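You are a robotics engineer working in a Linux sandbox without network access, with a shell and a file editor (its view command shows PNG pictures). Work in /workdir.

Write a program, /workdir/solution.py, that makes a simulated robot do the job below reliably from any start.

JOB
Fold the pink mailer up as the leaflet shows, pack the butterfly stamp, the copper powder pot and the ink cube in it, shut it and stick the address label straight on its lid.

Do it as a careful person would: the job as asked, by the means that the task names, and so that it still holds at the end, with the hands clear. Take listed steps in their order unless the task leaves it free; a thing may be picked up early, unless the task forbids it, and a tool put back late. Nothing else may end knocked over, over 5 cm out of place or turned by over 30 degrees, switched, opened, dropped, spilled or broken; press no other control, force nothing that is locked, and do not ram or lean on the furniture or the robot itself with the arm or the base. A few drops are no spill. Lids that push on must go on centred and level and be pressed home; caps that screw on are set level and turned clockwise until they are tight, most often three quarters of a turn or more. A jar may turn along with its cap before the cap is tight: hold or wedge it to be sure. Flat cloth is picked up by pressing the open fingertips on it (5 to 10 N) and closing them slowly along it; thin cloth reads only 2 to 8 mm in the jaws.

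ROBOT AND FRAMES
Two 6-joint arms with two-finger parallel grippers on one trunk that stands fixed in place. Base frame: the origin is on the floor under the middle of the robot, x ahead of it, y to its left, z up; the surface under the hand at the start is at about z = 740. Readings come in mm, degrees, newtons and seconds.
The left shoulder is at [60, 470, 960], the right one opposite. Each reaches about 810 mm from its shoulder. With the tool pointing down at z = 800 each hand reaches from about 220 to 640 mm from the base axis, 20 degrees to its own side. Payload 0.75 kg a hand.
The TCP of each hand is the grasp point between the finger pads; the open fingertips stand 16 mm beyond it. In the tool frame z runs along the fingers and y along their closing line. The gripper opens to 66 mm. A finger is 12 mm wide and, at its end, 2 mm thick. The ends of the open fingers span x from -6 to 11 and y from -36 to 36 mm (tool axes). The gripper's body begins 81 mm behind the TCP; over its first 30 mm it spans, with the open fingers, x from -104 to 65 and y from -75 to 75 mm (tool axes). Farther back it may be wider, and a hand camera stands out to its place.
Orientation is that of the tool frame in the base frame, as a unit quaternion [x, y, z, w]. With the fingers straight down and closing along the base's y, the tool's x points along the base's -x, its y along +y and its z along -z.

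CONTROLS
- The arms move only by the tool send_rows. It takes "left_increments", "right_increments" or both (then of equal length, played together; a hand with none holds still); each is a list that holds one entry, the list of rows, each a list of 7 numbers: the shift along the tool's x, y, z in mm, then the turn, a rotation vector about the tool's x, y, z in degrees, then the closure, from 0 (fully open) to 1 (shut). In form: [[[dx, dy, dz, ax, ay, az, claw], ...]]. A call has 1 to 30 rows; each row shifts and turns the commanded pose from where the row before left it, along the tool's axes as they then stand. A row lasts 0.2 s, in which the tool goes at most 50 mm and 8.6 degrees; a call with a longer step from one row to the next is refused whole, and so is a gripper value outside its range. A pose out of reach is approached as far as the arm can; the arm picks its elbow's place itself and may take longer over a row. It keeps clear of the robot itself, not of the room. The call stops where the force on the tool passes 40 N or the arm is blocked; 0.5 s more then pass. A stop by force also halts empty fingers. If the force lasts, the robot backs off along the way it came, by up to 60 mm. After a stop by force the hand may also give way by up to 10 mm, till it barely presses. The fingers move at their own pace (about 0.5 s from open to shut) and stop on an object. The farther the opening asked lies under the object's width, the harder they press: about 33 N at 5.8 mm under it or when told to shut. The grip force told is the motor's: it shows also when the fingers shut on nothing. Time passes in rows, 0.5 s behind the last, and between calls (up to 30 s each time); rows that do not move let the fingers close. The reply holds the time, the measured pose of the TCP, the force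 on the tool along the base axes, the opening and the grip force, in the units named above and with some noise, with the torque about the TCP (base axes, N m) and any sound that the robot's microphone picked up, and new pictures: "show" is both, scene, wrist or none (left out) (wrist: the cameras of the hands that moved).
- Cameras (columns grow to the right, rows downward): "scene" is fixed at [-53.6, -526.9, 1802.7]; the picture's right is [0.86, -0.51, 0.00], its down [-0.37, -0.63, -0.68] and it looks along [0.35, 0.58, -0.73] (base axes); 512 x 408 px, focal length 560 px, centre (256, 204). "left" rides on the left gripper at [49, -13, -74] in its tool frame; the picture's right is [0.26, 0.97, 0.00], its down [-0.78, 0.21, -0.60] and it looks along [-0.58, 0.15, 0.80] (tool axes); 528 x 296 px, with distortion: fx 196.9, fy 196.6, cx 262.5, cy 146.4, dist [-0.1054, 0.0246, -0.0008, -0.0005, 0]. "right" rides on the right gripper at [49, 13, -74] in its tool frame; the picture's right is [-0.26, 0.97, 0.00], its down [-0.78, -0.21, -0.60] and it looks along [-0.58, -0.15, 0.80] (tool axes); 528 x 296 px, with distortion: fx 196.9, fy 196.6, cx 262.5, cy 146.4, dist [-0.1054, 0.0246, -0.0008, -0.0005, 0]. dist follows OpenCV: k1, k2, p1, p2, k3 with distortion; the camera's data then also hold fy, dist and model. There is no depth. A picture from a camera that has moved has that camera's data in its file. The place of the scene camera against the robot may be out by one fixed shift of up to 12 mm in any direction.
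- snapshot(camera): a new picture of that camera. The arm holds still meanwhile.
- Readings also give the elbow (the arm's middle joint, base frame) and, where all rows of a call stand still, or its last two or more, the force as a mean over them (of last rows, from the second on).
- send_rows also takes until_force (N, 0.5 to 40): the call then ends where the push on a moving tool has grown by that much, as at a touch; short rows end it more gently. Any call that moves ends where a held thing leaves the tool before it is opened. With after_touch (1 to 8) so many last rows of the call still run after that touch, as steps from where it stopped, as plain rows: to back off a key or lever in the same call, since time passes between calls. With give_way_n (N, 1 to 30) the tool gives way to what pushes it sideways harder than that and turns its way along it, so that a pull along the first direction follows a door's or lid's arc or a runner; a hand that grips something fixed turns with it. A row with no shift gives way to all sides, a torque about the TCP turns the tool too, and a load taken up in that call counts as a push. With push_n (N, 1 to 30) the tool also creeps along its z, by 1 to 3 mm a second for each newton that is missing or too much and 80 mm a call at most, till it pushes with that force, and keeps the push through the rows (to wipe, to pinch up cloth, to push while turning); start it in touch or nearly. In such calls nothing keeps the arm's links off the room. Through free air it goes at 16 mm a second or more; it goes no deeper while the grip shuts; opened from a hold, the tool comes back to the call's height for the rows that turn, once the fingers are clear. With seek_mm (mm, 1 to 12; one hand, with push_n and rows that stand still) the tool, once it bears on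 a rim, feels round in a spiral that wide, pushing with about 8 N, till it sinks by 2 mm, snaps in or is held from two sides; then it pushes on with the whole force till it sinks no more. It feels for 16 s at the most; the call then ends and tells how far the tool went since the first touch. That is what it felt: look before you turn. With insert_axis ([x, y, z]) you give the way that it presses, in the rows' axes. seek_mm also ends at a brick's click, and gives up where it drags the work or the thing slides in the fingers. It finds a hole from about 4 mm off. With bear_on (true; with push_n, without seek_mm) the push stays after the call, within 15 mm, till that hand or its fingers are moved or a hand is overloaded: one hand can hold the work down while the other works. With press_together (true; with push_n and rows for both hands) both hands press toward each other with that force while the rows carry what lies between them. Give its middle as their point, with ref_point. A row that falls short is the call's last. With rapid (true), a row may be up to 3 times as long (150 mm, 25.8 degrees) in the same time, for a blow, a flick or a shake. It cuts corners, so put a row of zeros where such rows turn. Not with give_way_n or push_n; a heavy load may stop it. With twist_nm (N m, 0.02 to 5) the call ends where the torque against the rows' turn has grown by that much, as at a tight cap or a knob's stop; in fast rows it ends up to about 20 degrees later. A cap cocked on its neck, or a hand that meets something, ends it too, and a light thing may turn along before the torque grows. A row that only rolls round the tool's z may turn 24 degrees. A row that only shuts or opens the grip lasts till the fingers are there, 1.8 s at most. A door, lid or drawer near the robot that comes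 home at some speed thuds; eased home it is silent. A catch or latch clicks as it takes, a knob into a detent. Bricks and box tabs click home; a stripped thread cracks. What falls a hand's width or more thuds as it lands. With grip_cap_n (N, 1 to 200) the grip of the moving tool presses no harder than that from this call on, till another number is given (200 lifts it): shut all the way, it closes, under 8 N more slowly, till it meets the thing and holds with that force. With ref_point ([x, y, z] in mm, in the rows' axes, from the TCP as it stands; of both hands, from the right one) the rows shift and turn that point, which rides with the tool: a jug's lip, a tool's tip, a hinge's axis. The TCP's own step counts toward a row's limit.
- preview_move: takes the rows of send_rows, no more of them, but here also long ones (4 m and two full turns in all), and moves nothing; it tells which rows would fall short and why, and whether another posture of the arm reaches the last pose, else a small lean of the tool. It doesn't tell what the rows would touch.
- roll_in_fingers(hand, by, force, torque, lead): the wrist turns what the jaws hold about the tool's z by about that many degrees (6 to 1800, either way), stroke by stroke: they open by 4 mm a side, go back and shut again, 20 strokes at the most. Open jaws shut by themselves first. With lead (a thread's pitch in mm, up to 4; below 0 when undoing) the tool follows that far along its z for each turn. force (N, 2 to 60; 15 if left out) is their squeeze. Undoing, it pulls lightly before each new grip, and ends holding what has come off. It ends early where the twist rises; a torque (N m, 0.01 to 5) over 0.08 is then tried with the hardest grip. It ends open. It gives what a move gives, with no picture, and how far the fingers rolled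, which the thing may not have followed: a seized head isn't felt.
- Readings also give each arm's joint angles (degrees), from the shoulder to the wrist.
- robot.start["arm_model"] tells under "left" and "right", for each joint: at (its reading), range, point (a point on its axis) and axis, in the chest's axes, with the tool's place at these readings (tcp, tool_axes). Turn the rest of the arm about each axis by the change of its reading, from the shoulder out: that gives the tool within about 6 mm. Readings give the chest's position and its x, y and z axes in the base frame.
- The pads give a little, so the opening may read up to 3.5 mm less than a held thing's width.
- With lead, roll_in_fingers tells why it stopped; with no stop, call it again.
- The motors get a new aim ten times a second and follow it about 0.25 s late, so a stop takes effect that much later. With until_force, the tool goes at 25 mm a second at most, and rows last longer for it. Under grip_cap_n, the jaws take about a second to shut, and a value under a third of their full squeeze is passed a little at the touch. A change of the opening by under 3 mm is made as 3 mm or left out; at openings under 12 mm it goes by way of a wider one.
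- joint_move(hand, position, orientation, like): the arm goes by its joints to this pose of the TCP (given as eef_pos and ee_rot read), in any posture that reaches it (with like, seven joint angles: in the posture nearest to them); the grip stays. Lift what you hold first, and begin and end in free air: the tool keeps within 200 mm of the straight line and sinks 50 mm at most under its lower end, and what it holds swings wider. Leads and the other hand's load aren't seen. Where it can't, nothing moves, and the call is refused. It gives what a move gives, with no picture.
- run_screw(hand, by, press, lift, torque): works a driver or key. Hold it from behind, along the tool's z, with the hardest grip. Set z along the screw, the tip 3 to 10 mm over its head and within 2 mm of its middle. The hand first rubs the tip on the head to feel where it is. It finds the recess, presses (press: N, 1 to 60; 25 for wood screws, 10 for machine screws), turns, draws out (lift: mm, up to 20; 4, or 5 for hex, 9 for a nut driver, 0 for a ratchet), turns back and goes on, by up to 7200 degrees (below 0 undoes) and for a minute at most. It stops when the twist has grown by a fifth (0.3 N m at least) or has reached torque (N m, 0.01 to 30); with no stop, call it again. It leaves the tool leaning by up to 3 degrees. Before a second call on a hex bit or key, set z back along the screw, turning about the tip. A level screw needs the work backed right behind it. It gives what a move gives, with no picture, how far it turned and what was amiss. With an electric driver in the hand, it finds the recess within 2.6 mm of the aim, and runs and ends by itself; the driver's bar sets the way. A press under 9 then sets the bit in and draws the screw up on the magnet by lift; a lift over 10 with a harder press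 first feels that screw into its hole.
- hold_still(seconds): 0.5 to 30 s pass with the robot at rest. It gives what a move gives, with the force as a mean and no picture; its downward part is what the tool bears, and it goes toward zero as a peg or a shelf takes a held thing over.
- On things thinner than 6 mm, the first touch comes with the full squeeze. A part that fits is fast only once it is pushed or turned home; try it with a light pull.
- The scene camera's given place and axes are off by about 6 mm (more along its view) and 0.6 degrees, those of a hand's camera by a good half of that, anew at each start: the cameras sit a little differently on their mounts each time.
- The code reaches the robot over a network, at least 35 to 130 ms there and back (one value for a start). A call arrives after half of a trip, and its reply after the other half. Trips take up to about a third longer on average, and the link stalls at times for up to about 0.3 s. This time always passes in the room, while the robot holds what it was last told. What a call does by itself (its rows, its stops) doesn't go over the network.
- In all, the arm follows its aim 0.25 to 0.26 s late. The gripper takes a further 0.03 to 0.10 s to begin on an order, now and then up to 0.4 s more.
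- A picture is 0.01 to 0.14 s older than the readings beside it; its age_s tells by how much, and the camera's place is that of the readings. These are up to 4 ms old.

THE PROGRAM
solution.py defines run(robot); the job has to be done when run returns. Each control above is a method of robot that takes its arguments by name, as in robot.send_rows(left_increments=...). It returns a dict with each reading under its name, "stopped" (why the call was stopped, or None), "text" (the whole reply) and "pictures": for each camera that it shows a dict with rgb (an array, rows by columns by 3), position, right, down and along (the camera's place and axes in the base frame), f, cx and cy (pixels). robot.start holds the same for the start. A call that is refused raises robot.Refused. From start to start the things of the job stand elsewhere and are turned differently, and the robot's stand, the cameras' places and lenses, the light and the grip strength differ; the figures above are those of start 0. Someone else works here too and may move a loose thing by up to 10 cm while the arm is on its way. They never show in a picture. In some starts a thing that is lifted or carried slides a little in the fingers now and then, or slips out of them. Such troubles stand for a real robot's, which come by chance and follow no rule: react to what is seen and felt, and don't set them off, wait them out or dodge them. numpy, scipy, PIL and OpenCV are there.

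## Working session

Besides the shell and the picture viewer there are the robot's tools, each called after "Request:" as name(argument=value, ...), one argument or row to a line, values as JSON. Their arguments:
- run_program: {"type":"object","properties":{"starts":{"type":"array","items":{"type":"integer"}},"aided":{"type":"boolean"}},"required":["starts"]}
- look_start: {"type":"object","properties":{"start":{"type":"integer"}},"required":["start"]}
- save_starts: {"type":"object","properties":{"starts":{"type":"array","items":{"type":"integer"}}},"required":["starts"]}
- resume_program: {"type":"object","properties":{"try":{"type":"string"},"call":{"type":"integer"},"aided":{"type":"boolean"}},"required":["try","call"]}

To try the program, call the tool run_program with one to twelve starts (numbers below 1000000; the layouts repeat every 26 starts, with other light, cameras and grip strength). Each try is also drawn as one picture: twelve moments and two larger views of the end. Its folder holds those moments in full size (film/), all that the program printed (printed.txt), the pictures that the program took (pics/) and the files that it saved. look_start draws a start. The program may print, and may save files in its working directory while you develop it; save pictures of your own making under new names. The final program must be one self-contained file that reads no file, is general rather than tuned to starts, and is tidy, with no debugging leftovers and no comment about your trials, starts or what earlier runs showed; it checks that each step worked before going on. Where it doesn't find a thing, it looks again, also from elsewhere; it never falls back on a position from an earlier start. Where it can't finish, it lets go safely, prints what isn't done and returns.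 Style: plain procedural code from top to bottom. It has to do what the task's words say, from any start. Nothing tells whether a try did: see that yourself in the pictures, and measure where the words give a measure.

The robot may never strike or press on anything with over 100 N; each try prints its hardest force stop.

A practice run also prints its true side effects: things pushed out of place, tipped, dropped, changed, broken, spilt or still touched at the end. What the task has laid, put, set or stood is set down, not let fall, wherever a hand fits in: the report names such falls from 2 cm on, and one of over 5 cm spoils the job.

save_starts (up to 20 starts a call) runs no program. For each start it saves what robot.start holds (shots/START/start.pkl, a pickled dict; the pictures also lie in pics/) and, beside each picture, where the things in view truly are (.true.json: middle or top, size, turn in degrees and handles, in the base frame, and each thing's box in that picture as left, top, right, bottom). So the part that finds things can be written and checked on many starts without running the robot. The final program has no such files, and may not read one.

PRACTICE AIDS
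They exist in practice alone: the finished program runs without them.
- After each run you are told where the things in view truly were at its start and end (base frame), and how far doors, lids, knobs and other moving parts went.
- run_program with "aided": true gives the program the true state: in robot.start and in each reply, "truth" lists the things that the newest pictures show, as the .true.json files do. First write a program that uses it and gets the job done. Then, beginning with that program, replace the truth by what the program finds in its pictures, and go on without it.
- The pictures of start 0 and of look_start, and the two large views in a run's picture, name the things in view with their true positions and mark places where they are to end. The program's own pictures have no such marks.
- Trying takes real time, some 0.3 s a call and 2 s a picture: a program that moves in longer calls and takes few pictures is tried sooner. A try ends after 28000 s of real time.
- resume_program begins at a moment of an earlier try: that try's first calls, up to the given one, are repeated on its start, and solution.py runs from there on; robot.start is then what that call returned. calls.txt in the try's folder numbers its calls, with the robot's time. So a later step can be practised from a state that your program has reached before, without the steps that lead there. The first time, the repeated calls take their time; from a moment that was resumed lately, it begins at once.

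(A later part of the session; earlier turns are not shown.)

```bash
cd /workdir && cat src/a_motion.py
```

```text
"""Fold the pink mailer, pack the stamp, the pot and the ink cube, shut the lid and stick the label on.

The hands' cameras find the flat blank, and its outline serves to calibrate both arms. A model of the mailer's panels
is then fitted to new pictures after each fold. One hand holds the card while the other folds it, each crease well
past square, since the card springs back. The list in steps() is the plan; each step checks its result and is
repeated if need be.

Lengths are in mm, forces in N, and angles in degrees except those of the joints. The mailer's own frame has its
origin in the middle of the base, u across the width to the right and v toward the lid.
"""
import re

import cv2
import numpy as np
from scipy.optimize import least_squares, minimize
from scipy.spatial import cKDTree
from scipy.spatial.transform import Rotation

HANDS = ('left', 'right')
SIDE = {'left': -1, 'right': 1}
JOINTS = [0, 1, 3, 4, 5, 6]  # the joints that move, of the seven readings
STIFFNESS = np.array([137, 210, 315, 51, 106, 20]) * 1000.0  # N mm per radian
TABLE = 740.0
CARD = 2.8  # the card's thickness
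TIP = np.array([4.0, 0.0, 16.0])  # between the fingertips, in the tool's frame
UP = np.array([0.0, 0.0, 1.0])
LID = 54.5  # v of the upright lid
SQUARE = (96, 92.5)  # angles of the hand that bring the back wall to its stop and ease it off
FEEDER = 75.0  # height of the label in its feeder
LABEL_U = 22.0  # u of the label's middle on the lid
TRUST = 12.0  # weight of what is expected of the mailer against what the pictures show
STAMP, POT, CUBE, LABEL, TRAY = 'butterfly stamp', 'copper powder pot', 'ink cube', 'address label', 'tray'
# size, usual place in the tray (u, v) and the fingertips' height over the thing's foot
ITEMS = {STAMP: dict(size=np.array([50.0, 40, 24]), goal=(28, 2), grip=8),
         POT: dict(size=np.array([44.0, 44, 36]), goal=(-34, 26), grip=11),
         CUBE: dict(size=np.array([36.0, 36, 21]), goal=(-30, -20), grip=8)}
# each thing as boxes (middle, half size) about the middle of its top; the tray's are about the middle of its base
SHAPES = {name: [(-item['size'] * UP / 2, item['size'] / 2)] for name, item in ITEMS.items()}
SHAPES[LABEL] = [((0, 40, -36), (63, 58, 40)), ((0, -29, -2), (36, 17, 3))]
SHAPES[TRAY] = [((0, 0, 28), (90, 53, 28)), ((0, 52, 105), (122, 2, 46)), ((0, 52, 178), (73, 2, 27))]
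# the stages of the work, each with its own best place for the mailer
STAGES = ('left back ear', 'right back ear', 'back', 'front', 'right front ear', 'left front ear', 'right side',
          'left side', 'tray')
S = {}  # all that is known of the robot, the mailer and the other things


class Failed(Exception):
    """A move or a step did not work."""


# ---------------------------------------------------------------- geometry and kinematics

def rotv(v):
    """The matrix of a rotation vector in radians."""
    a = float(np.sqrt(v[0] * v[0] + v[1] * v[1] + v[2] * v[2]))
    if a < 1e-12:
        return np.eye(3)
    x, y, z = v[0] / a, v[1] / a, v[2] / a
    c, s = np.cos(a), np.sin(a)
    k = 1 - c
    return np.array([[c + x * x * k, x * y * k - z * s, x * z * k + y * s],
                     [x * y * k + z * s, c + y * y * k, y * z * k - x * s],
                     [x * z * k - y * s, y * z * k + x * s, c + z * z * k]])


def logr(R):
    """The rotation vector of a matrix."""
    return Rotation.from_matrix(R).as_rotvec()


def Rz(angle):
    return rotv([0, 0, np.radians(angle)])


def sin(angle):
    return np.sin(np.radians(angle))


def cos(angle):
    return np.cos(np.radians(angle))


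def wrap(angle):
    return (angle + 180) % 360 - 180


def heading(azimuth):
    return np.array([cos(azimuth), sin(azimuth), 0])


def square(M):
    """The rotation nearest to a matrix."""
    U, _, V = np.linalg.svd(np.asarray(M, float))
    return U @ V


def other(h):
    return HANDS[1 - HANDS.index(h)]


def fk(arm, q):
    """Place and axes of the tool, and a point and the direction of each joint's axis."""
    R, t, points, axes = np.eye(3), np.zeros(3), [], []
    for i in range(6):
        p, a = R @ arm['point'][i] + t, R @ arm['axis'][i]
        points.append(p)
        axes.append(a)
        Q = rotv(a * (q[i] - arm['at'][i]))
        R, t = Q @ R, Q @ (t - p) + p
    return R @ arm['tcp'] + t, R @ arm['axes'], np.array(points), np.array(axes)


def ik(arm, p, R, q):
    """Joint angles near q for a pose, and by how much they miss it."""
    q = np.array(q, float)
    for _ in range(60):
        p0, R0, points, axes = fk(arm, q)
        e = np.r_[p - p0, 200 * logr(R @ R0.T)]
        if np.linalg.norm(e) < 0.03:
            break
        J = np.vstack([np.cross(axes, p0 - points).T, 200 * axes.T])
        d = np.linalg.solve(J.T @ J + 10 * np.eye(6), J.T @ e)
        q = np.clip(q + d * min(1, 0.3 / np.abs(d).max()), arm['range'][:, 0], arm['range'][:, 1])
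    return q, np.linalg.norm(e)


def tips_at(arm, p, q):
    """The joint angles q with the first three changed so that the fingertips are at p."""
    q = q.copy()
    for _ in range(5):
        tcp, R, points, axes = fk(arm, q)
        J = np.cross(axes[:3], tcp + R @ TIP - points[:3]).T
        q[:3] += np.linalg.solve(J.T @ J + 100 * np.eye(3), J.T @ (p - tcp - R @ TIP))
    return q


def stretched(h, p, R):
    """Hand axes leaned by up to a few degrees more where the arm would otherwise be too short."""
    d = p - 216 * R[:, 2] - S[h]['point'][1]
    axis = np.cross(R[:, 2], d / np.linalg.norm(d))
    return rotv(axis * np.clip(np.linalg.norm(d) - 590, 0, 20) / 216 / max(axis @ axis, 0.3)) @ R


def posture(h, p, R):
    """Joint angles that put the fingertips at p, with the elbow up and the wrist bent down."""
    arm, R = S[h], stretched(h, p, R)
    d = p - 216 * R[:, 2] - arm['point'][1]
    seed = np.array([SIDE[h] * np.arctan2(d[1], d[0]), 0.4, 1.6, 0, 1.0, 0])
    _, R0, _, axes = fk(arm, seed)
    seed[5] = logr(R0.T @ R)[2] * (axes[5] @ R0[:, 2])
    q, miss = ik(dict(arm, range=arm['range'] * [[1], [1], [1], [1], [1], [3]]), p - R @ TIP, R, seed)
    q[5] = np.radians(wrap(np.degrees(q[5])))
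    if miss > 1 or q[2] < np.radians(20) or abs(q[5]) > np.radians(171):
        raise Failed('the %s hand cannot reach %s' % (h, np.round(p)))
    return q


def hand_axes(azimuth, tilt, roll=0.0):
    """Tool leaning by `tilt` from plumb with its tip toward `azimuth`; roll 0 has the camera below the fingers."""
    return Rz(azimuth) @ rotv([0, -np.radians(tilt), 0]) @ np.diag([-1.0, 1, -1]) @ Rz(roll)


def hand_balls(h, width):
    """The hand as balls (x, y, z, radius) in the tool's frame."""
    finger = ((4, 2, 11, 5), (3, 7, -10, 10), (2, 11, -38, 16), (0, 10, -65, 20))
    return np.array([(x, k * (width / 2 + y), z, r) for k in (-1, 1) for x, y, z, r in finger]
                    + [(0, -54, -102, 23), (0, 54, -102, 23), (0, -25, -104, 28), (0, 25, -104, 28),
                       (-78, 0, -112, 30), (-45, 0, -135, 25), (50, 13 * SIDE[h], -80, 16),
                       (30, 13 * SIDE[h], -100, 14), (0, 0, -140, 38), (0, 0, -190, 36)], float)


# ---------------------------------------------------------------- moving the soft arms

def take(reply):
    """Note what a reply tells."""
    S['reply'] = reply
    S['clicked'] = S['clicked'] or 'click' in reply['text']
    for h in HANDS:
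        arm = S[h]
        arm['read'] = np.array(reply[h + '_eef_pos']), Rotation.from_quat(reply[h + '_ee_rot']).as_matrix()
        arm['q'] = ik(arm, *arm['read'], np.radians(np.array(reply[h + '_joint angles'])[JOINTS]))[0]
        arm['width'] = reply[h + '_gripper_width']
    return reply


def setup(robot):
    """Begin with the arms' models and readings, and nothing known of the things."""
    S.clear()
    S.update(robot=robot,
             place=np.array([370.0, 0, -90]),  # the mailer's x, y and yaw; until it is found, where the cameras look
             fold=dict.fromkeys(PANELS, 0.0),  # the angle of each panel's crease
             creases=[], latched=[],  # the creases that are being worked on, and those that can no longer move
             heel=0, clicked=False,  # how far the mailer is tipped sideways, and whether a tab has clicked home
             seen={},  # the middle of the top and the yaw of each thing outside the tray
             carrying=None, packed=[], goals={name: item['goal'] for name, item in ITEMS.items()})
    chest = np.array([0, 0, 960.0])
    for h in HANDS:
        model = robot.start['arm_model'][h]
        axis = np.array(model['axis'])[JOINTS]
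        S[h] = dict(at=np.radians(np.array(model['at'])[JOINTS]), range=np.radians(np.array(model['range'])[JOINTS]),
                    point=np.array(model['point'])[JOINTS] + chest, axis=axis / np.linalg.norm(axis, axis=1)[:, None],
                    tcp=np.array(model['tcp']) + chest, axes=square(np.array(model['tool_axes']).T),
                    zero=np.zeros(6), mount=np.zeros(6), bias=np.zeros(6), way=np.zeros(6), press=0.0, holds=None)
    take(robot.start)
    for h in HANDS:
        S[h].update(cmd=S[h]['read'], aim=S[h]['q'].copy(), opening=min(66.0, S[h]['width']))


def where(h, point=TIP):
    """Where a point of the hand is, and the hand's axes."""
    p, R = fk(S[h], S[h]['q'] + S[h]['zero'])[:2]
    return p + R @ point, R


def aimed(h):
    """Where the fingertips were sent to, and the hand's axes."""
    p, R = fk(S[h], S[h]['aim'] + S[h]['zero'])[:2]
    return p + R @ TIP, R


def fingertip(R, width, finger):
    """The inner edge of the lower (1) or upper (-1) fingertip in the tool's frame."""
    return TIP - [0, finger * np.sign(R[2, 1]) * width / 2, 0]


def key(p, R, width=None, press=0.0, finger=0):
    """A pose with the opening and the downward force wanted there; p places the middle of the tips or one of them."""
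    if finger:
        p = p - R @ (fingertip(R, width, finger) - TIP)
    return np.asarray(p, float), R, width, float(press)


def between(h, keys, step, turn):
    """One key for each row on the way from the hand's aim through the given keys."""
    way, marks = [aimed(h) + (S[h]['opening'], S[h]['press'])], [0.0]
    for p, R, width, press in keys:
        p0, R0, width0, press0 = way[-1]
        way.append((p, R, width0 if width is None else width, press))
        marks.append(marks[-1] + max(np.linalg.norm(p - p0) / step, np.degrees(np.linalg.norm(logr(R0.T @ R))) / turn,
                                     abs(press - press0) / 2.5, 1e-6))
    times = list(np.linspace(0, marks[-1], int(np.ceil(marks[-1])) + 1)[1:])
    if len(times) > 2 and step > 8:
        times[-1:] = marks[-1] - np.array([0.45, 0.15, 0.04, 0])
    rows = []
    for t in times:
        i = int(np.clip(np.searchsorted(marks, t), 1, len(marks) - 1))
        a, b, f = way[i - 1], way[i], (t - marks[i - 1]) / (marks[i] - marks[i - 1])
        rows.append((a[0] + f * (b[0] - a[0]), a[1] @ rotv(f * logr(a[1].T @ b[1])),
                     a[2] + f * (b[2] - a[2]), a[3] + f * (b[3] - a[3])))
    return rows


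def solve(h, keys):
    """Joint readings, opening and press for each of a run of close keys."""
    arm, path = S[h], []
    q = arm['aim'] + arm['zero']
    for p, R, width, press in keys:
        before, R = q[3], stretched(h, p, R)
        q, miss = ik(arm, p - R @ TIP, R, q)
        spin = q[3] - before - np.clip(q[3] - before, -0.15, 0.15)
        if abs(q[4]) < 0.2:  # the wrist is nearly straight: lean a little rather than spin the forearm
            q, miss = tips_at(arm, p, q + [0, 0, 0, -spin, q[4] * (np.cos(spin) - 1), spin]), 0
        if miss > 1 or q[2] < np.radians(20):
            raise Failed('the %s hand cannot reach %s' % (h, np.round(p)))
        path.append((q - arm['zero'], width, press))
    return path


def wind_up(arm, q, press):
    """How far the joints must be led beyond q for the fingertips to press down with that force."""
    p, R, points, axes = fk(arm, q)
    return np.cross(axes, p + R @ TIP - points) @ (-press * UP) / STIFFNESS


def give(h, force):
    """How far the fingertips must be led beyond a place to push there with that force."""
    p, R, points, axes = fk(S[h], S[h]['aim'])
    J = np.cross(axes, p + R @ TIP - points)
    return J.T @ (J @ force / STIFFNESS)


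def friction(arm, q):
    """How far each joint trails its command."""
    p, _, points, _ = fk(arm, q)
    reach = np.linalg.norm((points[4] - points[1])[:2]) + 0.3 * np.linalg.norm((p - points[1])[:2])
    return np.radians([0.19, 0.0015 * reach - 0.02, 0.43, 0.14, 0.24, 0.21])


def commands(h, path):
    """Commanded poses and closures along a path, with the joints' friction and the wanted press fed forward."""
    arm = S[h]
    goals, last = [], arm['aim'] + wind_up(arm, arm['aim'], arm['press'])
    for aim, width, press in path:
        q = aim + wind_up(arm, aim, press)
        arm['way'] = np.clip(arm['way'] + np.degrees(q - last) / 0.05, -1, 1)
        lead = arm['bias'] + arm['way'] * friction(arm, aim)
        claw = float(np.clip(1 - width / 66, 0, 1))
        if not goals:
            goals.append(fk(arm, last + lead)[:2] + (claw,))
        goals.append(fk(arm, q + lead)[:2] + (claw,))
        arm.update(aim=aim.copy(), opening=width, press=press)
        last = q
    return goals


def rows_to(h, p, R, claw):
    """Rows that take the commanded pose to a goal."""
    p0, R0 = S[h]['cmd']
    turn = logr(R0.T @ R)
    n = int(max(1, np.ceil(np.linalg.norm(p - p0) / 49), np.ceil(np.degrees(np.linalg.norm(turn)) / 8.5)))
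    S[h]['cmd'] = (p, R)
    return [np.r_[(R0 @ rotv(turn * i / n)).T @ (p - p0) / n, np.degrees(turn) / n, claw].tolist() for i in range(n)]


def learn(arm, share):
    """Take a share of what the joints fall short of their aim as their bias."""
    error = np.clip(arm['bias'] + share * (arm['aim'] - arm['q']), -0.04, 0.04) - arm['bias']
    arm.update(bias=arm['bias'] + error, aim=arm['aim'] - error)


def send(rows, **options):
    """Send rows for one or both hands and tell why they were stopped, if they were."""
    stopped = take(S['robot'].send_rows(**{h + '_increments': [r] for h, r in rows.items()}, **options))['stopped']
    if stopped:
        for h in HANDS:
            S[h]['cmd'] = S[h]['read']
    return stopped


def play(paths, free=False, **options):
    """Send equally long paths of one or both hands. A move through free air teaches the joints' bias."""
    before = {h: S[h]['q'].copy() for h in paths}
    goals = {h: commands(h, path) for h, path in paths.items()}
    k, n, stops = 0, max(len(g) for g in goals.values()), 0
    while k < n:
        rows, index = {h: [] for h in paths}, []
        while k < n and len(index) < 25:
            group = {h: rows_to(h, *goals[h][k]) for h in paths}
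            m = max(len(g) for g in group.values())
            for h, g in group.items():
                rows[h] += g + [[0.0] * 6 + g[-1][6:]] * (m - len(g))
            index += [k] * m
            k += 1
        stopped = send(rows, **options)
        if stopped:
            row, slipped = re.search(r'row (\d+)', stopped), 'left the tool' in stopped
            stops += 1 if slipped else 3  # card that slides off the fingers does no harm
            if not row or stops > 8 or (S['carrying'] if slipped else any(h + ' hand' in stopped for h in paths)):
                for h in paths:
                    S[h].update(aim=S[h]['q'].copy(), way=np.zeros(6), press=0.0)
                raise Failed(stopped)
            for h in set(HANDS) - set(paths):  # the hand that holds the mailer bears down anew
                if S[h]['press']:
                    glide(h, [key(*aimed(h), None, max(4, S[h]['press'] - 3))])
            k = index[int(row.group(1)) - 1]
    for h in paths:
        arm = S[h]
        if abs(arm['q'][3] - arm['aim'][3]) > 0.3:
            arm['aim'] = ik(arm, *fk(arm, arm['aim'])[:2], arm['q'])[0]
        if free:
            learn(arm, 0.8 * (np.abs(arm['way']) > 0.99) * ((arm['q'] - before[h]) * arm['way'] > np.radians(0.1)))


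def glide(h, keys, step=5.0, turn=5.0, free=False):
    """Move on straight lines through keys, by at most `step` mm and `turn` degrees a row."""
    play({h: solve(h, between(h, keys, step, turn))}, free)


def route(h, q0, goal):
    """Joint angles on the way from q0 to a key, the tips on the straight line, the wrist turning by its joints."""
    arm, (p, R) = S[h], goal[:2]
    q1, (tcp, R0) = posture(h, p, R), fk(arm, q0)[:2]
    p0, way = tcp + R0 @ TIP, []
    n = int(np.ceil(max(np.linalg.norm(p - p0) / 35, np.degrees(np.abs(q1 - q0).max()) / 7, 1)))
    for t in np.r_[np.arange(1, n), n - 0.45, n - 0.15, n - 0.04, n] / n:
        q = q0 + t * (q1 - q0)
        line = tips_at(arm, p0 + t * (p - p0), q)
        way.append(line if np.abs(line - q).max() < 0.6 and line[2] > np.radians(20) else q)
    return way


def astray(h, p, limit):
    """Tell whether a hand has come to rest far from a point; its next move then starts from where it is."""
    if np.linalg.norm(where(h)[0] - p) > limit:
        take(S['robot'].hold_still(seconds=0.5))
    if np.linalg.norm(where(h)[0] - p) <= limit:
        return False
    S[h].update(aim=S[h]['q'].copy(), cmd=S[h]['read'])
    return True


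def travel(h, goal):
    """Go through free air to a key; the arm may fall short where its wrist straightens, and is then sent again."""
    arm, bias = S[h], S[h]['bias']
    width = arm['opening'] if goal[2] is None else goal[2]
    for _ in range(3):
        play({h: [(q - arm['zero'], width, 0.0) for q in route(h, arm['aim'] + arm['zero'], goal)]}, True)
        if not astray(h, goal[0], 30):
            return
        arm['bias'] = bias
    raise Failed('the %s hand has not got to %s' % (h, np.round(goal[0])))


def settle(h, goal):
    """Glide through free air to a key and make up for what the joints fall short, unless something holds them up."""
    arm, bias = S[h], S[h]['bias']
    glide(h, [goal], 15, 7, True)
    for _ in range(2):
        miss = np.linalg.norm(where(h)[0] - goal[0])
        if miss < 1.5:
            return
        learn(arm, 0.5)
        glide(h, [goal], 4, 2, True)
        if np.linalg.norm(where(h)[0] - goal[0]) > max(0.75 * miss, 6):
            arm.update(aim=arm['aim'] + arm['bias'] - bias, bias=bias)
            glide(h, [goal], 4, 2)
            break
    if astray(h, goal[0], 22):
        raise Failed('the %s hand has not got to %s' % (h, np.round(goal[0])))


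def over(goal, height):
    """The key straight above another, at least at that height over the table."""
    return (np.r_[goal[0][:2], max(TABLE + height, goal[0][2])],) + goal[1:3] + (0.0,)


def in_reach(h, goal):
    """A key drawn toward the shoulder, should it lie beyond the arm's reach."""
    d = goal[0] - 216 * goal[1][:, 2] - S[h]['point'][1]
    return (goal[0] - d * max(0, 1 - 588 / np.linalg.norm(d)),) + goal[1:]


def rise(h, height=110.0):
    """Stop pressing and lift a hand to a height over the table."""
    here = key(*aimed(h))
    if S[h]['press'] or here[0][2] < TABLE + height - 5:
        glide(h, [here, in_reach(h, over(here, height))], 15, free=True)


def descend(h, goal, height=110.0):
    """Travel at a height to the place above a key and come down on it."""
    rise(h, height)
    travel(h, in_reach(h, over(goal, height)))
    settle(h, goal)


def grip(h, width, **options):
    """Open or shut the fingers where they are."""
    play({h: [(S[h]['aim'], width, S[h]['press'])]}, **options)


def let_go(h, width=26, back=60):
    """Open the fingers and draw them back along their length."""
    p, R = aimed(h)
    glide(h, [key(p, R)])
    grip(h, width, grip_cap_n=200)
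    S[h]['holds'] = None
    glide(h, [key(p - back * R[:, 2], R)], 15)
```

```bash
cd /workdir && sed -n 900,1156p src/c_job.py; cat mk.sh; cat tmp/n.sh
```

```text
        let_go('left', 22, 12)
        look()
    return True


# ---------------------------------------------------------------- packing and shutting

def place_tray():
    """Slide the tray to where it is packed, shut and labelled."""
    h = 'right'
    for _ in range(3):
        if not S[h]['holds']:
            look()
            if in_place('tray', 7, 16):
                return True
            pinch(h, 'wall', wall_key(h, 36), 8, 75)
        make_room(h, 'tray')
        let_go(h)
    return False


def free_place(name):
    """Where a thing stands best in the tray: clear of the wings, the tuck flap, the back wall and what is packed."""
    u, v = np.mgrid[-48:49:2, -26:31:2].reshape(2, -1)
    (u0, v0), half = ITEMS[name]['goal'], ITEMS[name]['size'][0] / 2
    room = np.min([68 - half - abs(u), 54 - half - v, 44 - half + v], axis=0)
    for packed in S['packed']:
        du, dv = np.abs([u, v] - np.reshape(S['goals'][packed], (2, 1))) - ITEMS[packed]['size'][0] / 2
        fingers = 8 * (dv < 14)  # they stand on either side in u
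        room = np.minimum(room, np.maximum(du - half - fingers, dv - half))
    i = np.argmax(np.minimum(room, 6) - 0.05 * np.hypot(u - u0, v - v0))
    return float(u[i]), float(v[i])


def pack(name):
    """Carry a thing round to the left of the tray, in over its wall, and stand it in its place."""
    h, height = 'left', ITEMS[name]['grip'] + 84
    if not in_tray(name):
        if not place_tray():
            return False
        u, v = S['goals'][name] = free_place(name)
        gate = key(at(-220, -45, height), packed_key(name)[1])
        descend(h, gate)
        turned = pick_up(name)
        cross(name, gate)
        locate(['right'])
        goal = packed_key(name)
        glide(h, [key(at(u, -25, height), goal[1]), over(goal, height - 10)], 15, 7, True)
        set_down(goal)
        S['seen'][name] = at(u, v, CARD + ITEMS[name]['size'][2]), S['place'][2] + 90 + turned
        glide(h, [key(at(u, -20, 90), goal[1], 66)], 15, 7, True)
        found = spot(name, h)
        glide(h, [gate], 20, 7, True)
        locate(['right'])
        if not (found or search(name)) or not in_tray(name):
            return False
    S['goals'][name] = local(S['seen'].pop(name)[0])[:2]  # from now on it goes where the tray goes
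    S['packed'].append(name)
    return True


def hold_lid(h):
    """Have a hand hold the upright lid: the left one from over its flat wing, the right one by the bent tuck flap."""
    if S[h]['holds']:
        return look()
    if not place_tray():
        raise Failed('the tray is not in its place')
    if h == 'left':
        pinch(h, 'lid', key(at(-47, LID, 106), sideways(h, 50, roll=180), 66), 8, 225)
    else:
        tuck = S['fold']['tuck']
        R = lean(90, tuck, -90)
        pinch(h, 'tuck flap', key(at(10, LID, 154.6) - 14 * R[:, 2], R, 40), 8, 200, -50 * R[:, 2])
    for _ in range(2):  # follow the lid, should it sink
        p, R = aimed(h)
        glide(h, [key(np.r_[p[:2], min(p[2], where(h)[0][2])], R, None, 10)], 3)


def fold_wing(h):
    """Carry a wing round onto the upright lid and squeeze the two together, so that it springs back to square."""
    hold_lid(other(h))
    probe('held')
    descend(h, wing_key(h, -40, 38), 170)
    glide(h, [wing_key(h, a, np.interp(a, (60, 110), (37, 30))) for a in np.r_[-15:166:15, 175]])
    grip(h, 0)
    probe(h + ' wing')
    both = S[h]['width'] > 3.5
    glide(h, [wing_key(h, a, r) for a, r in ((175, 30), (150, 30), (120, 30), (90, 30), (55, 36), (40, 60))], 8)
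    rise(h, 170)
    if both:
        S['fold'][h + ' wing'] = 94
    if both and h == 'left':
        release('right')
    return both


def fold_tuck_flap():
    """Push the tuck flap over near its edge, following the lid as that gives way with the hand that holds it."""
    h, o = 'right', 'left'
    hold_lid(o)
    descend(h, tuck_key(-35, 42), 225)
    glide(h, [tuck_key(a, 38) for a in (-15, 0, 15, 30)])
    along = heading(S['place'][2] + 90)
    for _ in range(12):
        tip = where(h)[0] - 1.4 * ((where(o)[0] - at(0, 51)) @ along) * along
        _, v, z = local(tip) - [0, LID, 154.6]
        angle = np.degrees(np.arctan2(-v, z))
        probe('%.0f r%.0f' % (angle, np.hypot(v, z)))
        if angle > 97 or np.linalg.norm(aimed(h)[0] - where(h)[0]) > 24:
            break
        goal, R = tuck_key(min(angle + 24, 112), 38)[:2]
        glide(h, [key(aimed(h)[0] + 0.8 * (goal - tip), R)], 4)
    glide(h, [tuck_key(a, r) for a, r in ((90, 44), (60, 46), (40, 50), (20, 70))], 8)
    S['fold']['tuck'] = 55
    release(o)
    look()
    return S['fold']['tuck'] > 38


def shut_lid():
    """Break the lid's crease, then bring the lid down with one finger on it and one holding the tuck flap in."""
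    h, o = 'right', 'left'
    span = np.array([cos(28), sin(28)])

    def on_flap(lid, tuck, lead):
        return vee_key(on_tuck(lid, tuck, 33), on_tuck(lid, tuck, 33) + 40 * span, lead)

    def on_both(lid, tuck, depth, lead):
        return vee_key(on_tuck(lid, tuck, depth), on_lid(lid, 76), lead)

    def on_top(lid, radius, lead=(0, 0), press=0):
        return vee_key(on_lid(lid, radius) - 60 * span, on_lid(lid, radius), lead, press)

    R = sideways(o, 35)
    descend(o, key(at(-86, 5, 68), R, 0), 130)
    glide(o, [key(at(-86, 5, 56), R), key(at(-86, 5, 56), R, 0, 20)], 3)
    look()
    clear = vee_key(np.array([-20, 146]), np.array([-20, 146]) + 10 * span)
    if S['fold']['lid'] < 30:
        descend(h, key(at(130, 82, 140), lid_key(0)[1], 0), 140)
        glide(h, [lid_key(-19)], 15, free=True)
        glide(h, [lid_key(a) for a in range(0, 81, 10)], 7)
        probe('lid80')
        glide(h, [lid_key(a) for a in (65, 50, 36)] + [clear], 8)
    else:
        descend(h, clear, 200)
    glide(h, [on_flap(38, 50, (0, 0))], 8)
    glide(h, [on_flap(48, 55, (0, -2)), on_flap(55, 64, (1, -3)), on_flap(56, 80, (4, -3)),
              on_both(55, 98, 32, (7, -2)), on_both(55, 109, 31, (9, -2)), on_both(65, 108, 30, (9, -3)),
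              on_both(76, 106, 25, (9, -4))], 4)
    probe('vee')
    glide(h, [on_top(78, 80, (0, -4))], 2)
    glide(h, [on_top(90, 82, (0, -2)), on_top(90, 82, press=12)], 3)
    home = where(h)[0][2] < aimed(h)[0][2] + 3
    rise(h, 130)
    rise(o, 130)
    S['fold'].update(lid=90, tuck=90)
    look()
    if not home or min(S['fold']['lid'], S['fold']['tuck']) < 77:
        return False
    lock({'lid': 90, 'tuck': 90, 'left wing': 90, 'right wing': 90})
    return True


# ---------------------------------------------------------------- the label

def label_key(y, z, width, tilt):
    """The right hand's lower fingertip at a place along the label in the feeder."""
    middle, yaw = S['seen'][LABEL]
    return key(middle + y * heading(yaw + 90) + z * UP, hand_axes(yaw + 90, tilt, -90), width, finger=1)


def take_label():
    """Pinch the end of the label that stands out of the feeder and peel it off."""
    h = 'right'
    look()
    lifts = np.outer(range(0, 91, 15), UP)
    room = {tilt: hand_room(h, label_key(-62, -12, 40, tilt), [], lifts).min() for tilt in range(30, 55, 3)}
    tilt = max(room, key=lambda t: min(room[t], 9) - 0.2 * abs(t - 45))
    descend(h, label_key(-66, 45, 40, tilt), 170)
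    if not spot(LABEL, h):
        search(LABEL)
        return False
    descend(h, label_key(-62, -12, 40, tilt), 100)
    glide(h, [label_key(-36 - (45 - tilt) / 5, -12, 40, tilt)], 4)
    glide(h, [label_key(-33, -6, 25, tilt), label_key(-32, 0, 8, tilt)], 2)
    grip(h, 0)
    glide(h, [label_key(y, z, 0, tilt) for y, z in ((-30, 20), (-35, 45), (-60, 80))], 3)
    middle, yaw = S['seen'][LABEL]
    score, top, turn = match(view(h), LABEL, middle, 16)
    return score < 0.5 or np.linalg.norm(top - middle) > 7 or abs(wrap(turn - yaw)) > 15


def stick_label():
    """Set the label's far end on the lid, lay it down toward the front and press it on all over."""
    h, o = 'right', 'left'
    R = sideways(o, 30)
    descend(h, over(lay_key(52, 74), 130), 150)
    settle(h, over(lay_key(52, 74), 122))
    glide(h, [lay_key(a, r) for a, r in ((52, 74), (48, 73.8), (40, 73.5), (30, 73), (20, 72.5), (12, 72), (6, 72))], 3)
    descend(o, key(at(LABEL_U, 35, 70), R, 0))
    glide(o, [key(at(LABEL_U, 35, 56), R), key(at(LABEL_U, 35, 56), R, 0, 4)], 3)
    glide(h, [lay_key(6, 72, 16), lay_key(4, 72, 16, 12), lay_key(6, 72, 16, 24)], 2)
    aside(h)
    for u, v in [(u, v) for v in (30, 0, -30) for u in (0, -22, 22)]:
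        here, p = aimed(o)[0], at(LABEL_U + u, v, 56)
        glide(o, [key(here, R), key(here + 10 * UP, R), key(p + 10 * UP, R), key(p, R), key(p, R, 0, 5)], 4)
    park(o)
    found = inspect(LABEL, h, at(LABEL_U, 0, 56))
    park(h)
    top, yaw = S['seen'][LABEL]
    return found and np.linalg.norm(top - at(LABEL_U, 0, 56)) < 16 and abs(wrap(yaw - S['place'][2])) < 6


# ---------------------------------------------------------------- the job

def steps():
    """Each step in order: its name, how often to try it, the creases that it moves, its function and the arguments."""
    todo = [('find the blank', 4, [], survey),
            ('find the things to pack', 2, [], search, *ITEMS),
            ('find the label', 2, [], search, LABEL),
            ('clear a space for folding', 3, [], clear_space),
            ('turn the blank', 10, [], turn_blank),
            ('fold the left back ear', 3, ['left back ear'], fold_back_ear, 'left'),
            ('fold the right back ear', 3, ['right back ear'], fold_back_ear, 'right'),
            ('fold the back wall', 4, ['back'], fold_back_wall),
            ('lift the front wall', 3, ['base', 'back', 'front'], start_front_wall),
            ('fold the front wall', 4, ['back', 'front', 'left front ear', 'right front ear'], fold_front_wall),
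            ('fold the right front ear', 3, ['back', 'front', 'right front ear'], fold_front_ear, 'right'),
            ('fold the left front ear', 3, ['back', 'front', 'left front ear'], fold_front_ear, 'left'),
            ('set the mailer square', 4, ['base', 'back', 'front'], square_up)]
    for h, creases in (('right', side_creases('right') + ['back']), ('left', side_creases('left'))):
        todo += [('crease the %s side' % h, 3, creases, crease_side, h),
                 ('roll the %s side over' % h, 4, creases, roll_side, h),
                 ('latch the %s side' % h, 4, creases, latch_side, h)]
    todo += [('pack the ' + name, 4, [], pack, name) for name in ITEMS]
    return todo + [('fold the right wing', 3, ['lid'], fold_wing, 'right'),
                   ('fold the tuck flap', 3, ['lid', 'tuck'], fold_tuck_flap),
                   ('fold the left wing', 3, ['lid', 'tuck'], fold_wing, 'left'),
                   ('shut the lid', 3, ['lid', 'tuck'], shut_lid),
                   ('take the label', 3, [], take_label),
                   ('stick the label on', 1, [], stick_label)]


def run(robot):
    """Do the job; where a step cannot be done, let go and tell what is left."""
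    setup(robot)
    todo = steps()
    try:
        while todo:
            what, tries, S['creases'], act, *args = todo[0]
            attempt(what, act, *args, tries=tries)
            todo.pop(0)
    except (Failed, robot.Refused) as trouble:
        print('Stopped: %s. Not done: %s.' % (trouble, '; '.join(step[0] for step in todo)))
        for h in sorted(HANDS, key=lambda h: S[h]['press']):
            back_off(h)
#!/bin/bash
# mk.sh [upto] [checkpoint] : dev build
cd /workdir; cat src/a_motion.py src/b_vision.py src/c_job.py src/dev.py > solution.py
[ -n "$1" ] && echo "UPTO = $1" >> solution.py
if [ -n "$2" ]; then echo "CK = '$(base64 -w0 $2)'" >> solution.py; python3 -c "import pickle,sys; d=pickle.load(open('$2','rb')); print('resume at call', d['n'])"; fi
python3 -m py_compile solution.py
#!/bin/bash
# n.sh run a b : notes between steps a and b
awk -v a=$2 -v b=$3 '/== /{k=$3} k>=a && k<=b' /workdir/runs/$1/notes.txt | sed -e 's/| unknown.*|/|/' -e 's/TEXT ..stopped in/STOP/' -e 's/: the force on the tool passed its limit at//' -e 's/(the readings.*//' -e 's/  */ /g' -e 's/\. / /g' -e 's/\.\]/]/g' | cut -c1-${4:-190}
```

```bash
cd /workdir && cat src/dev.py; tmp/n.sh 083_start1011 12 15 220
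```

```text
# ================================================================ development hooks
import pickle, sys, os, time
np.set_printoptions(precision=1, suppress=True, linewidth=200)
CK, UPTO, USE = None, None, set()
NAMES = {'front wall': 'front', 'back wall': 'back', 'tuck flap': 'tuck', 'lid': 'lid'}
for _h in HANDS:
    NAMES.update({_h + ' outer wall': _h + ' outer', _h + ' wall top': _h + ' top', _h + ' inner wall': _h + ' inner', _h + ' lid wing': _h + ' wing',
                  _h + ' front ear': _h + ' front ear', _h + ' back ear': _h + ' back ear'})
def short(n):
    for a, b in {'left ': 'L', 'right ': 'R', 'front ear': 'fe', 'back ear': 'be', 'front': 'F', 'back': 'B', 'outer': 'out', 'inner': 'in', 'base': 'T'}.items():
        n = n.replace(a, b)
    return n
def note(*a):
    if 'MOCK' not in globals():
        with open('notes.txt', 'a') as f:
            print('%4d' % S['robot'].n, *a, file=f)
def dump(name, rec):
    if 'MOCK' not in globals():
        with open(name, 'ab') as f:
            pickle.dump(rec, f)
def local_tip(h, point=TIP):
    return ((where(h, point)[0] - at(0, 0, 0)) @ Rz(S['place'][2])).round(1)
def callers():
    f, names = sys._getframe(1), []
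    while f:
        names.append('%s:%d' % (f.f_code.co_name, f.f_lineno) if f.f_back and f.f_back.f_code.co_name == 'counted' else f.f_code.co_name); f = f.f_back
    return '<'.join(n for n in names[:names.index('counted')] if n not in ('take', 'play', 'send', 'g', 'check', 'send_rows', '<dictcomp>')) if 'counted' in names else ''
class Counter:
    def __init__(s, robot, n=0):
        s.robot, s.n, s.start, s.Refused, s.truth = robot, n, robot.start, robot.Refused, {}
    def __getattr__(s, k):
        f = getattr(s.robot, k)
        def g(*a, **kw):
            s.n += 1
            r = f(*a, **kw)
            if k == 'snapshot':
                s.truth = {t['name']: t for t in r.get('truth', [])}
            return r
        return g
_take = take
def take(reply):
    _take(reply)
    if 'cmd' in S['left'] and 'MOCK' not in globals():
        extra = [x for x in reply.get('text', '').split('\n') if not re.match(r'(left|right)[_ ]|t:|chest|truth|stops so far', x) and 'picture' not in x]
        if extra:
            note('TEXT', str(extra)[:200])
        rec = dict(n=S['robot'].n, t=reply['t'], by=callers())
        for h in HANDS:
            a = S[h]
            Y = Rz(S['place'][2]) if 'place' in S else np.eye(3)
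            rec[h] = dict(q=a['q'].copy(), aim=a['aim'].copy(), press=a['press'], F=np.array(reply[h + '_wrist_force']) @ Y, w=a['width'],
                          off=(where(h)[0] - aimed(h)[0]) @ Y, tip=local_tip(h) if 'place' in S else where(h)[0])
        dump('log.pkl', rec)
    return reply
_view, PICS = view, []
def view(h):
    pic = _view(h)
    pic['truth'], pic['n'] = S['robot'].truth, S['robot'].n
    pic['others'] = {k: (S[k]['q'].copy(), S[k]['width']) for k in HANDS}
    PICS.append(pic)
    return pic
def gauge(p, yaw):
    """Truth frame -> calibrated frame."""
    a, b = S.get('gauge', (np.zeros(3), np.zeros(3)))
    d = Rz(b[2] - a[2]) @ [p[0] - a[0], p[1] - a[1], 0]
    return np.array([b[0] + d[0], b[1] + d[1], p[2]]), yaw + b[2] - a[2]
def true_state(T):
    fold = {NAMES[n[12:]]: t['now'] for n, t in T.items() if n[12:] in NAMES and 'now' in t}
    t = T.get('pink mailer')
    if t is None:
        return None, fold
    yaws = [t['yaw']]
    for n, k in (('right outer wall', 90), ('left outer wall', -90), ('front wall', 180), ('back wall', 0)):
        w = T.get('pink mailer ' + n)
        if w:
            a = np.degrees(np.arctan2(w['axis'][1], w['axis'][0])) + k
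            yaws.append(t['yaw'] + (a - t['yaw'] + 90) % 180 - 90)
    yaw = np.mean(yaws)
    fold['base'] = t['tilt']
    p, yaw = gauge(np.array(t['centre']) - 51.5 * (1 - cos(t['tilt'])) * heading(yaw + 90), yaw)
    return np.r_[p[:2], yaw], fold
def scene_truth():
    S['robot'].snapshot(camera='scene')
    return S['robot'].truth
def describe(place, fold):
    return '%s %s' % (np.round(place), ' '.join('%s=%.0f' % (short(n), a) for n, a in fold.items() if abs(a) > 1.5))
def packed_pic(pic):
    return dict({k: v for k, v in pic.items() if k not in ('rgb', 'rays')}, png=cv2.imencode('.png', pic['rgb'])[1])
def context():
    return dict(n=S['robot'].n, by=callers(), arms={h: {k: v for k, v in S[h].items()} for h in HANDS}, gauge=S.get('gauge'), place=np.copy(S.get('place')), fold=dict(S['fold']), seen=dict(S['seen']))
REAL = {k: globals().get(k) for k in ('locate', 'spot', 'match', 'find_blank', 'calibrate', 'confirmed')}
LAST = {}
def confirmed(views, x):
    LAST['hit'] = REAL['confirmed'](views, x)
    return LAST['hit']
def locate(hands):
    if 'MOCK' in globals():
        S['fold']['back'] = max(S['fold']['back'], 36 * (S['fold']['back'] > 31))
        return True
    PICS.clear()
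    ctx, before = context(), S['place'].copy()
    ok = REAL['locate'](hands)
    pics = list(PICS)
    T = {}
    for p in pics:
        T.update(p['truth'])
    if T and any(n not in true_state(T)[1] for n in ['base'] + S['creases']):
        T = dict(scene_truth(), **T)
    place, fold = true_state(T)
    dump('data.pkl', dict(ctx, kind='locate', creases=tuple(S['creases']), latched=list(S['latched']), pics=[packed_pic(p) for p in pics], T=T))
    err = (S['place'] - place) if place is not None else None
    note(describe(S['place'], fold or S['fold']), '| moved', (S['place'] - before).round(), 'err', err if err is None else np.r_[err[:2].round(), wrap(err[2])],
         *['%s~%.0f' % (short(n), S['fold'][n]) for n in S['creases'] if n not in fold or abs(fold[n] - S['fold'][n]) > 5],
         '' if LAST['hit'] > 0.8 else 'HIT %.2f' % LAST['hit'], '|', callers().split('<')[-1])
    return ok
def probe(tag):
    if 'MOCK' in globals() or 'gauge' not in S:
        return
    T = scene_truth()
    place, fold = true_state(T)
    note('  probe %-7s' % tag, describe(place - S['place'] if place is not None else 0, fold), '|',
         *['%s off %s w%.1f' % (h[0], ((where(h)[0] - aimed(h)[0]) @ Rz(S['place'][2])).round(), S[h]['width']) for h in HANDS], 'CLICK' * S['clicked'])
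def true_thing(T, name):
    t = T[name]
    return gauge(np.array(t['centre']) + [0, 0, t['size'][2] / 2], t['yaw'])
def match(pic, name, middle, half):
    if 'MOCK' in globals():
        return (1 * (half > 20),) + S['seen'].get(name, true_thing(S['first'], name))
    out = REAL['match'](pic, name, middle, half)
    dump('data.pkl', dict(context(), kind='match', name=name, middle=middle, half=half, out=out, pics=[packed_pic(pic)], T=pic['truth']))
    text = ''
    if name in pic['truth']:
        top, yaw = true_thing(pic['truth'], name)
        text = 'err %s %.0f tilt %.0f' % ((out[1] - top).round(), 0 if name == POT else wrap(out[2] - yaw), pic['truth'][name]['tilt'])
    note('match', name.split()[-1], half, '%.2f' % out[0], out[1].round(), '%.0f' % out[2], text, 'in box', ((out[1] - at(0, 0)) @ Rz(S['place'][2])).round(), '%.1f' % wrap(out[2] - S['place'][2]))
    return out
def find_blank():
    T = {t['name']: t for t in S['robot'].start.get('truth', [])}
    S.pop('gauge', None)
    if 'MOCK' in globals():
        S['first'], S['place'] = T, true_state(T)[0]
        return True
    PICS.clear()
    ok = REAL['find_blank']()
    for p in PICS:
        T.update(p['truth'])
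    dump('data.pkl', dict(context(), kind='overview', pics=[packed_pic(p) for p in PICS], T=T))
    S['first'] = T
    note('blank', S['place'], 'true', true_state(T)[0], 'hit %.2f' % LAST['hit'])
    return ok
def calibrate(pics):
    if 'MOCK' in globals():
        return True
    T = pics[-1]['truth'] if 'pink mailer' in pics[-1]['truth'] else S['first']
    dump('data.pkl', dict(context(), kind='survey', pics=[packed_pic(p) for p in pics], T=T))
    true = true_state(T)[0]
    ok = REAL['calibrate'](pics)
    if true is not None:
        S['gauge'] = true, S['place'].copy()
    note('gauge', None if true is None else S['place'] - true, 'chi', S.get('chi'), ok)
    return ok
_attempt = attempt
def run(robot):
    first, t0 = 0, time.time()
    if CK:
        import base64
        d = pickle.loads(base64.b64decode(CK))
        S.clear(); S.update(packed=[], goals={n: i['goal'] for n, i in ITEMS.items()}); S.update(d['S']); first = d['k'] + 1
        S['robot'] = Counter(robot, d['n'])
    else:
        setup(Counter(robot))
    for k, (what, tries, S['creases'], act, *args) in list(enumerate(steps()))[first:]:
        count = [0]
        def counted(*a):
            count[0] += 1
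            return act(*a)
        note('== %d %s' % (k, what))
        try:
            attempt(what, counted, *args, tries=tries)
        except Failed as e:
            print('FAILED step %d %s at call %d: %s' % (k, e, S['robot'].n, describe(S.get('place', 0), S['fold'])))
            return
        if count[0] > 1 + (act in (turn_blank, fold_back_wall)):
            print('step %d (%s) took %d tries' % (k, what, count[0]))
        if 'MOCK' not in globals():
            keep = {a: v for a, v in S.items() if a not in ('robot', 'reply')}
            pickle.dump(dict(S=keep, k=k, n=S['robot'].n), open('ck_%02d.pkl' % k, 'wb'))
        if k == UPTO:
            break
    print('ended after step %d, call %d, %.0f s real' % (k, S['robot'].n, time.time() - t0))
 308 == 12 set the mailer square
 313 [397 6 -90] Lfe=86 Rfe=88 Rbe=91 Lbe=90 | moved [-0 0 -0] err [1 0 0.1] B~36 F~75 | square_up:1679
 331 [362 3 -90] Rfe=88 Lfe=86 Rbe=91 Lbe=90 | moved [ 2 -2 -0] err [0 0 0] B~34 F~89 | square_up:1686
 331 == 13 crease the right side
 341 [359 6 -90] Lbe=90 Lfe=86 B=82 F=90 | moved [-3 3 1] err [-1 -0 0.2] Rout~3 Rtop~-1 Rin~-1 | crease_side:1752
 348 probe heeled [1 1 1] Lbe=88 Lout=5 Lfe=86 Rfe=88 B=82 T=5 | l off [-4 1 1] w1.8 r off [ 1 1 -1] w66.0 
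 352 probe up [-3 3 -2] Lbe=93 Rin=5 Rtop=6 Lfe=86 Rfe=89 Rout=84 B=82 | l off [-4 1 1] w1.8 r off [-1 -1 -0] w66.0 
 354 probe 70 [-3 3 -3] Lbe=94 Rin=7 Rtop=68 Lfe=86 Rfe=89 Rout=84 F=90 | l off [-4 2 1] w1.8 r off [-1 -0 -3] w57.7 
 358 probe 76 [-5 3 -3] Lbe=94 Rin=14 Rtop=82 Lfe=86 F=90 Rfe=90 Rout=90 Rbe=90 | l off [-3 6 5] w1.8 r off [-3 -0 1] w34.5 
 360 probe 118 [-5 3 -3] Lbe=94 Rin=44 Rtop=87 Rfe=90 Rout=90 Lfe=86 Rbe=90 F=90 | l off [-3 6 5] w1.8 r off [-4 -2 1] w9.2 
 364 [354 7 -92] Lbe=93 Lfe=86 B=83 F=90 Rin=20 | moved [-5 1 -3] err [-0 -1 0.4] Rout~51 Rtop~47 | crease_side:1771
 364 == 14 roll the right side over
 367 [353 8 -92] Lbe=92 Lfe=86 B=73 F=90 Rin=20 | moved [-0 2 0] err [-0 0 0.5] Rout~50 Rtop~46 | roll_side:1795
 370 [353 8 -92] Lbe=93 Lfe=86 B=78 F=90 Rin=20 | moved [-0 -1 0] err [-1 -0 -0.1] Rout~50 Rtop~46 | roll_side:1795
 375 probe over [1 0 0] Lbe=92 Rtop=70 Rin=27 Rfe=89 Rout=88 Lfe=86 Rbe=89 | l off [-4 3 4] w1.8 r off [-0 -2 -0] w48.8 
 379 probe backed [-0 0 0] Lbe=94 Rtop=75 Rin=42 Rout=90 Rfe=90 Rbe=90 Lfe=88 B=82 | l off [-4 6 7] w1.8 r off [3 2 1] w36.8 
 381 probe curl [-0 0 0] Lbe=94 Rin=76 Rfe=90 Rout=90 Rtop=78 Rbe=90 Lfe=88 F=90 | l off [-4 6 6] w1.8 r off [-3 -4 5] w29.7 
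 384 probe pinch [-0 1 -1] Lbe=94 Rin=110 Rout=90 Rfe=90 Rtop=70 Rbe=90 Lfe=89 B=82 | l off [-3 6 6] w1.8 r off [ 3 -2 -1] w8.5 
 391 probe free [-2 0 -1] Lbe=94 Rin=64 Rtop=46 Rfe=88 Lfe=90 Rout=52 Rbe=87 | l off [-2 6 6] w1.8 r off [-1 -3 -1] w32.7 
 400 [350 6 -93] Lbe=95 Lfe=90 B=82 F=87 Rbe=91 | moved [-3 -2 -1] err [-1 -2 0.3] Rout~43 Rtop~83 Rin~18 | roll_side:1825
 403 [350 8 -92] Lbe=93 Lfe=86 B=72 F=87 Rbe=91 | moved [-1 2 0] err [-0 -0 0.2] Rout~42 Rtop~80 Rin~17 | roll_side:1795
 406 [350 7 -92] Lbe=93 Lfe=86 B=78 F=87 Rbe=91 | moved [-0 -1 -0] err [-0 -1 0.2] Rout~42 Rtop~79 Rin~18 | roll_side:1795
 412 probe over [ 0 2 -1] Lbe=94 Rtop=46 Rin=64 Rfe=89 Rout=85 Lfe=86 Rbe=91 B=78 | l off [-3 4 5] w1.8 r off [-2 -1 1] w49.9 
 416 probe backed [-4 2 -2] Lbe=95 Rtop=43 Rin=78 Rout=91 Rfe=98 Rbe=95 Lfe=89 B=68 T=3 | l off [-2 11 17] w2.1 r off [2 5 4] w36.1 
 418 probe curl [-4 2 -1] Rin=106 Lbe=95 Rout=91 Rtop=43 Rfe=95 Rbe=93 Lfe=88 B=67 T=3 | l off [-3 11 16] w2.1 r off [-5 0 13] w31.3 
 421 probe pinch [-9 -0 -2] Lbe=95 Rin=111 Rout=89 Rtop=40 Rfe=89 Rbe=89 Lfe=89 B=67 T=3 | l off [ 0 8 17] w1.8 r off [-5 -0 4] w27.4 
 424 probe pinch [-9 -0 -2] Lbe=95 Rin=111 Rtop=39 Rout=89 Rfe=89 Rbe=89 Lout=2 Lfe=90 B=67 T=3 | l off [ 1 7 16] w1.8 r off [-4 -1 4] w25.5 
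 432 [341 11 -94] Lbe=95 Lout=2 Lfe=89 B=66 F=93 Rbe=80 T=2 | moved [-8 4 -1] err [1 4 0.8] Rout~51 Rtop~75 Rin~17 | 
 435 [341 7 -92] Lbe=93 Lfe=86 B=58 F=90 Rbe=80 | moved [-0 -4 2] err [0 1 0.6] Rout~53 Rtop~73 Rin~16 | roll_side:1795
 442 [343 6 -90] Rfe=88 Lfe=86 Rtop=43 Rin=62 Rout=51 F=90 Rbe=80 Lbe=87 B=41 T=41 | moved [ 2 -0 2] err [ 0 0 -0.1] Rtop~75 Rin~29 | roll_side:1795
 449 [343 7 -90] Lfe=86 Rfe=88 Rtop=43 Rin=62 Rout=51 F=90 Lbe=87 Rbe=80 B=41 T=41 | moved [-0 0 -0] err [ 0 1 -0.1] Rtop~72 Rin~33 | 
 456 [342 6 -90] Lfe=86 Rfe=88 Rtop=43 Rin=62 Rout=51 F=90 Lbe=87 Rbe=80 B=41 T=41 | moved [-0 -0 0] err [ 0 0 -0.1] Rtop~68 Rin~37 | 
```

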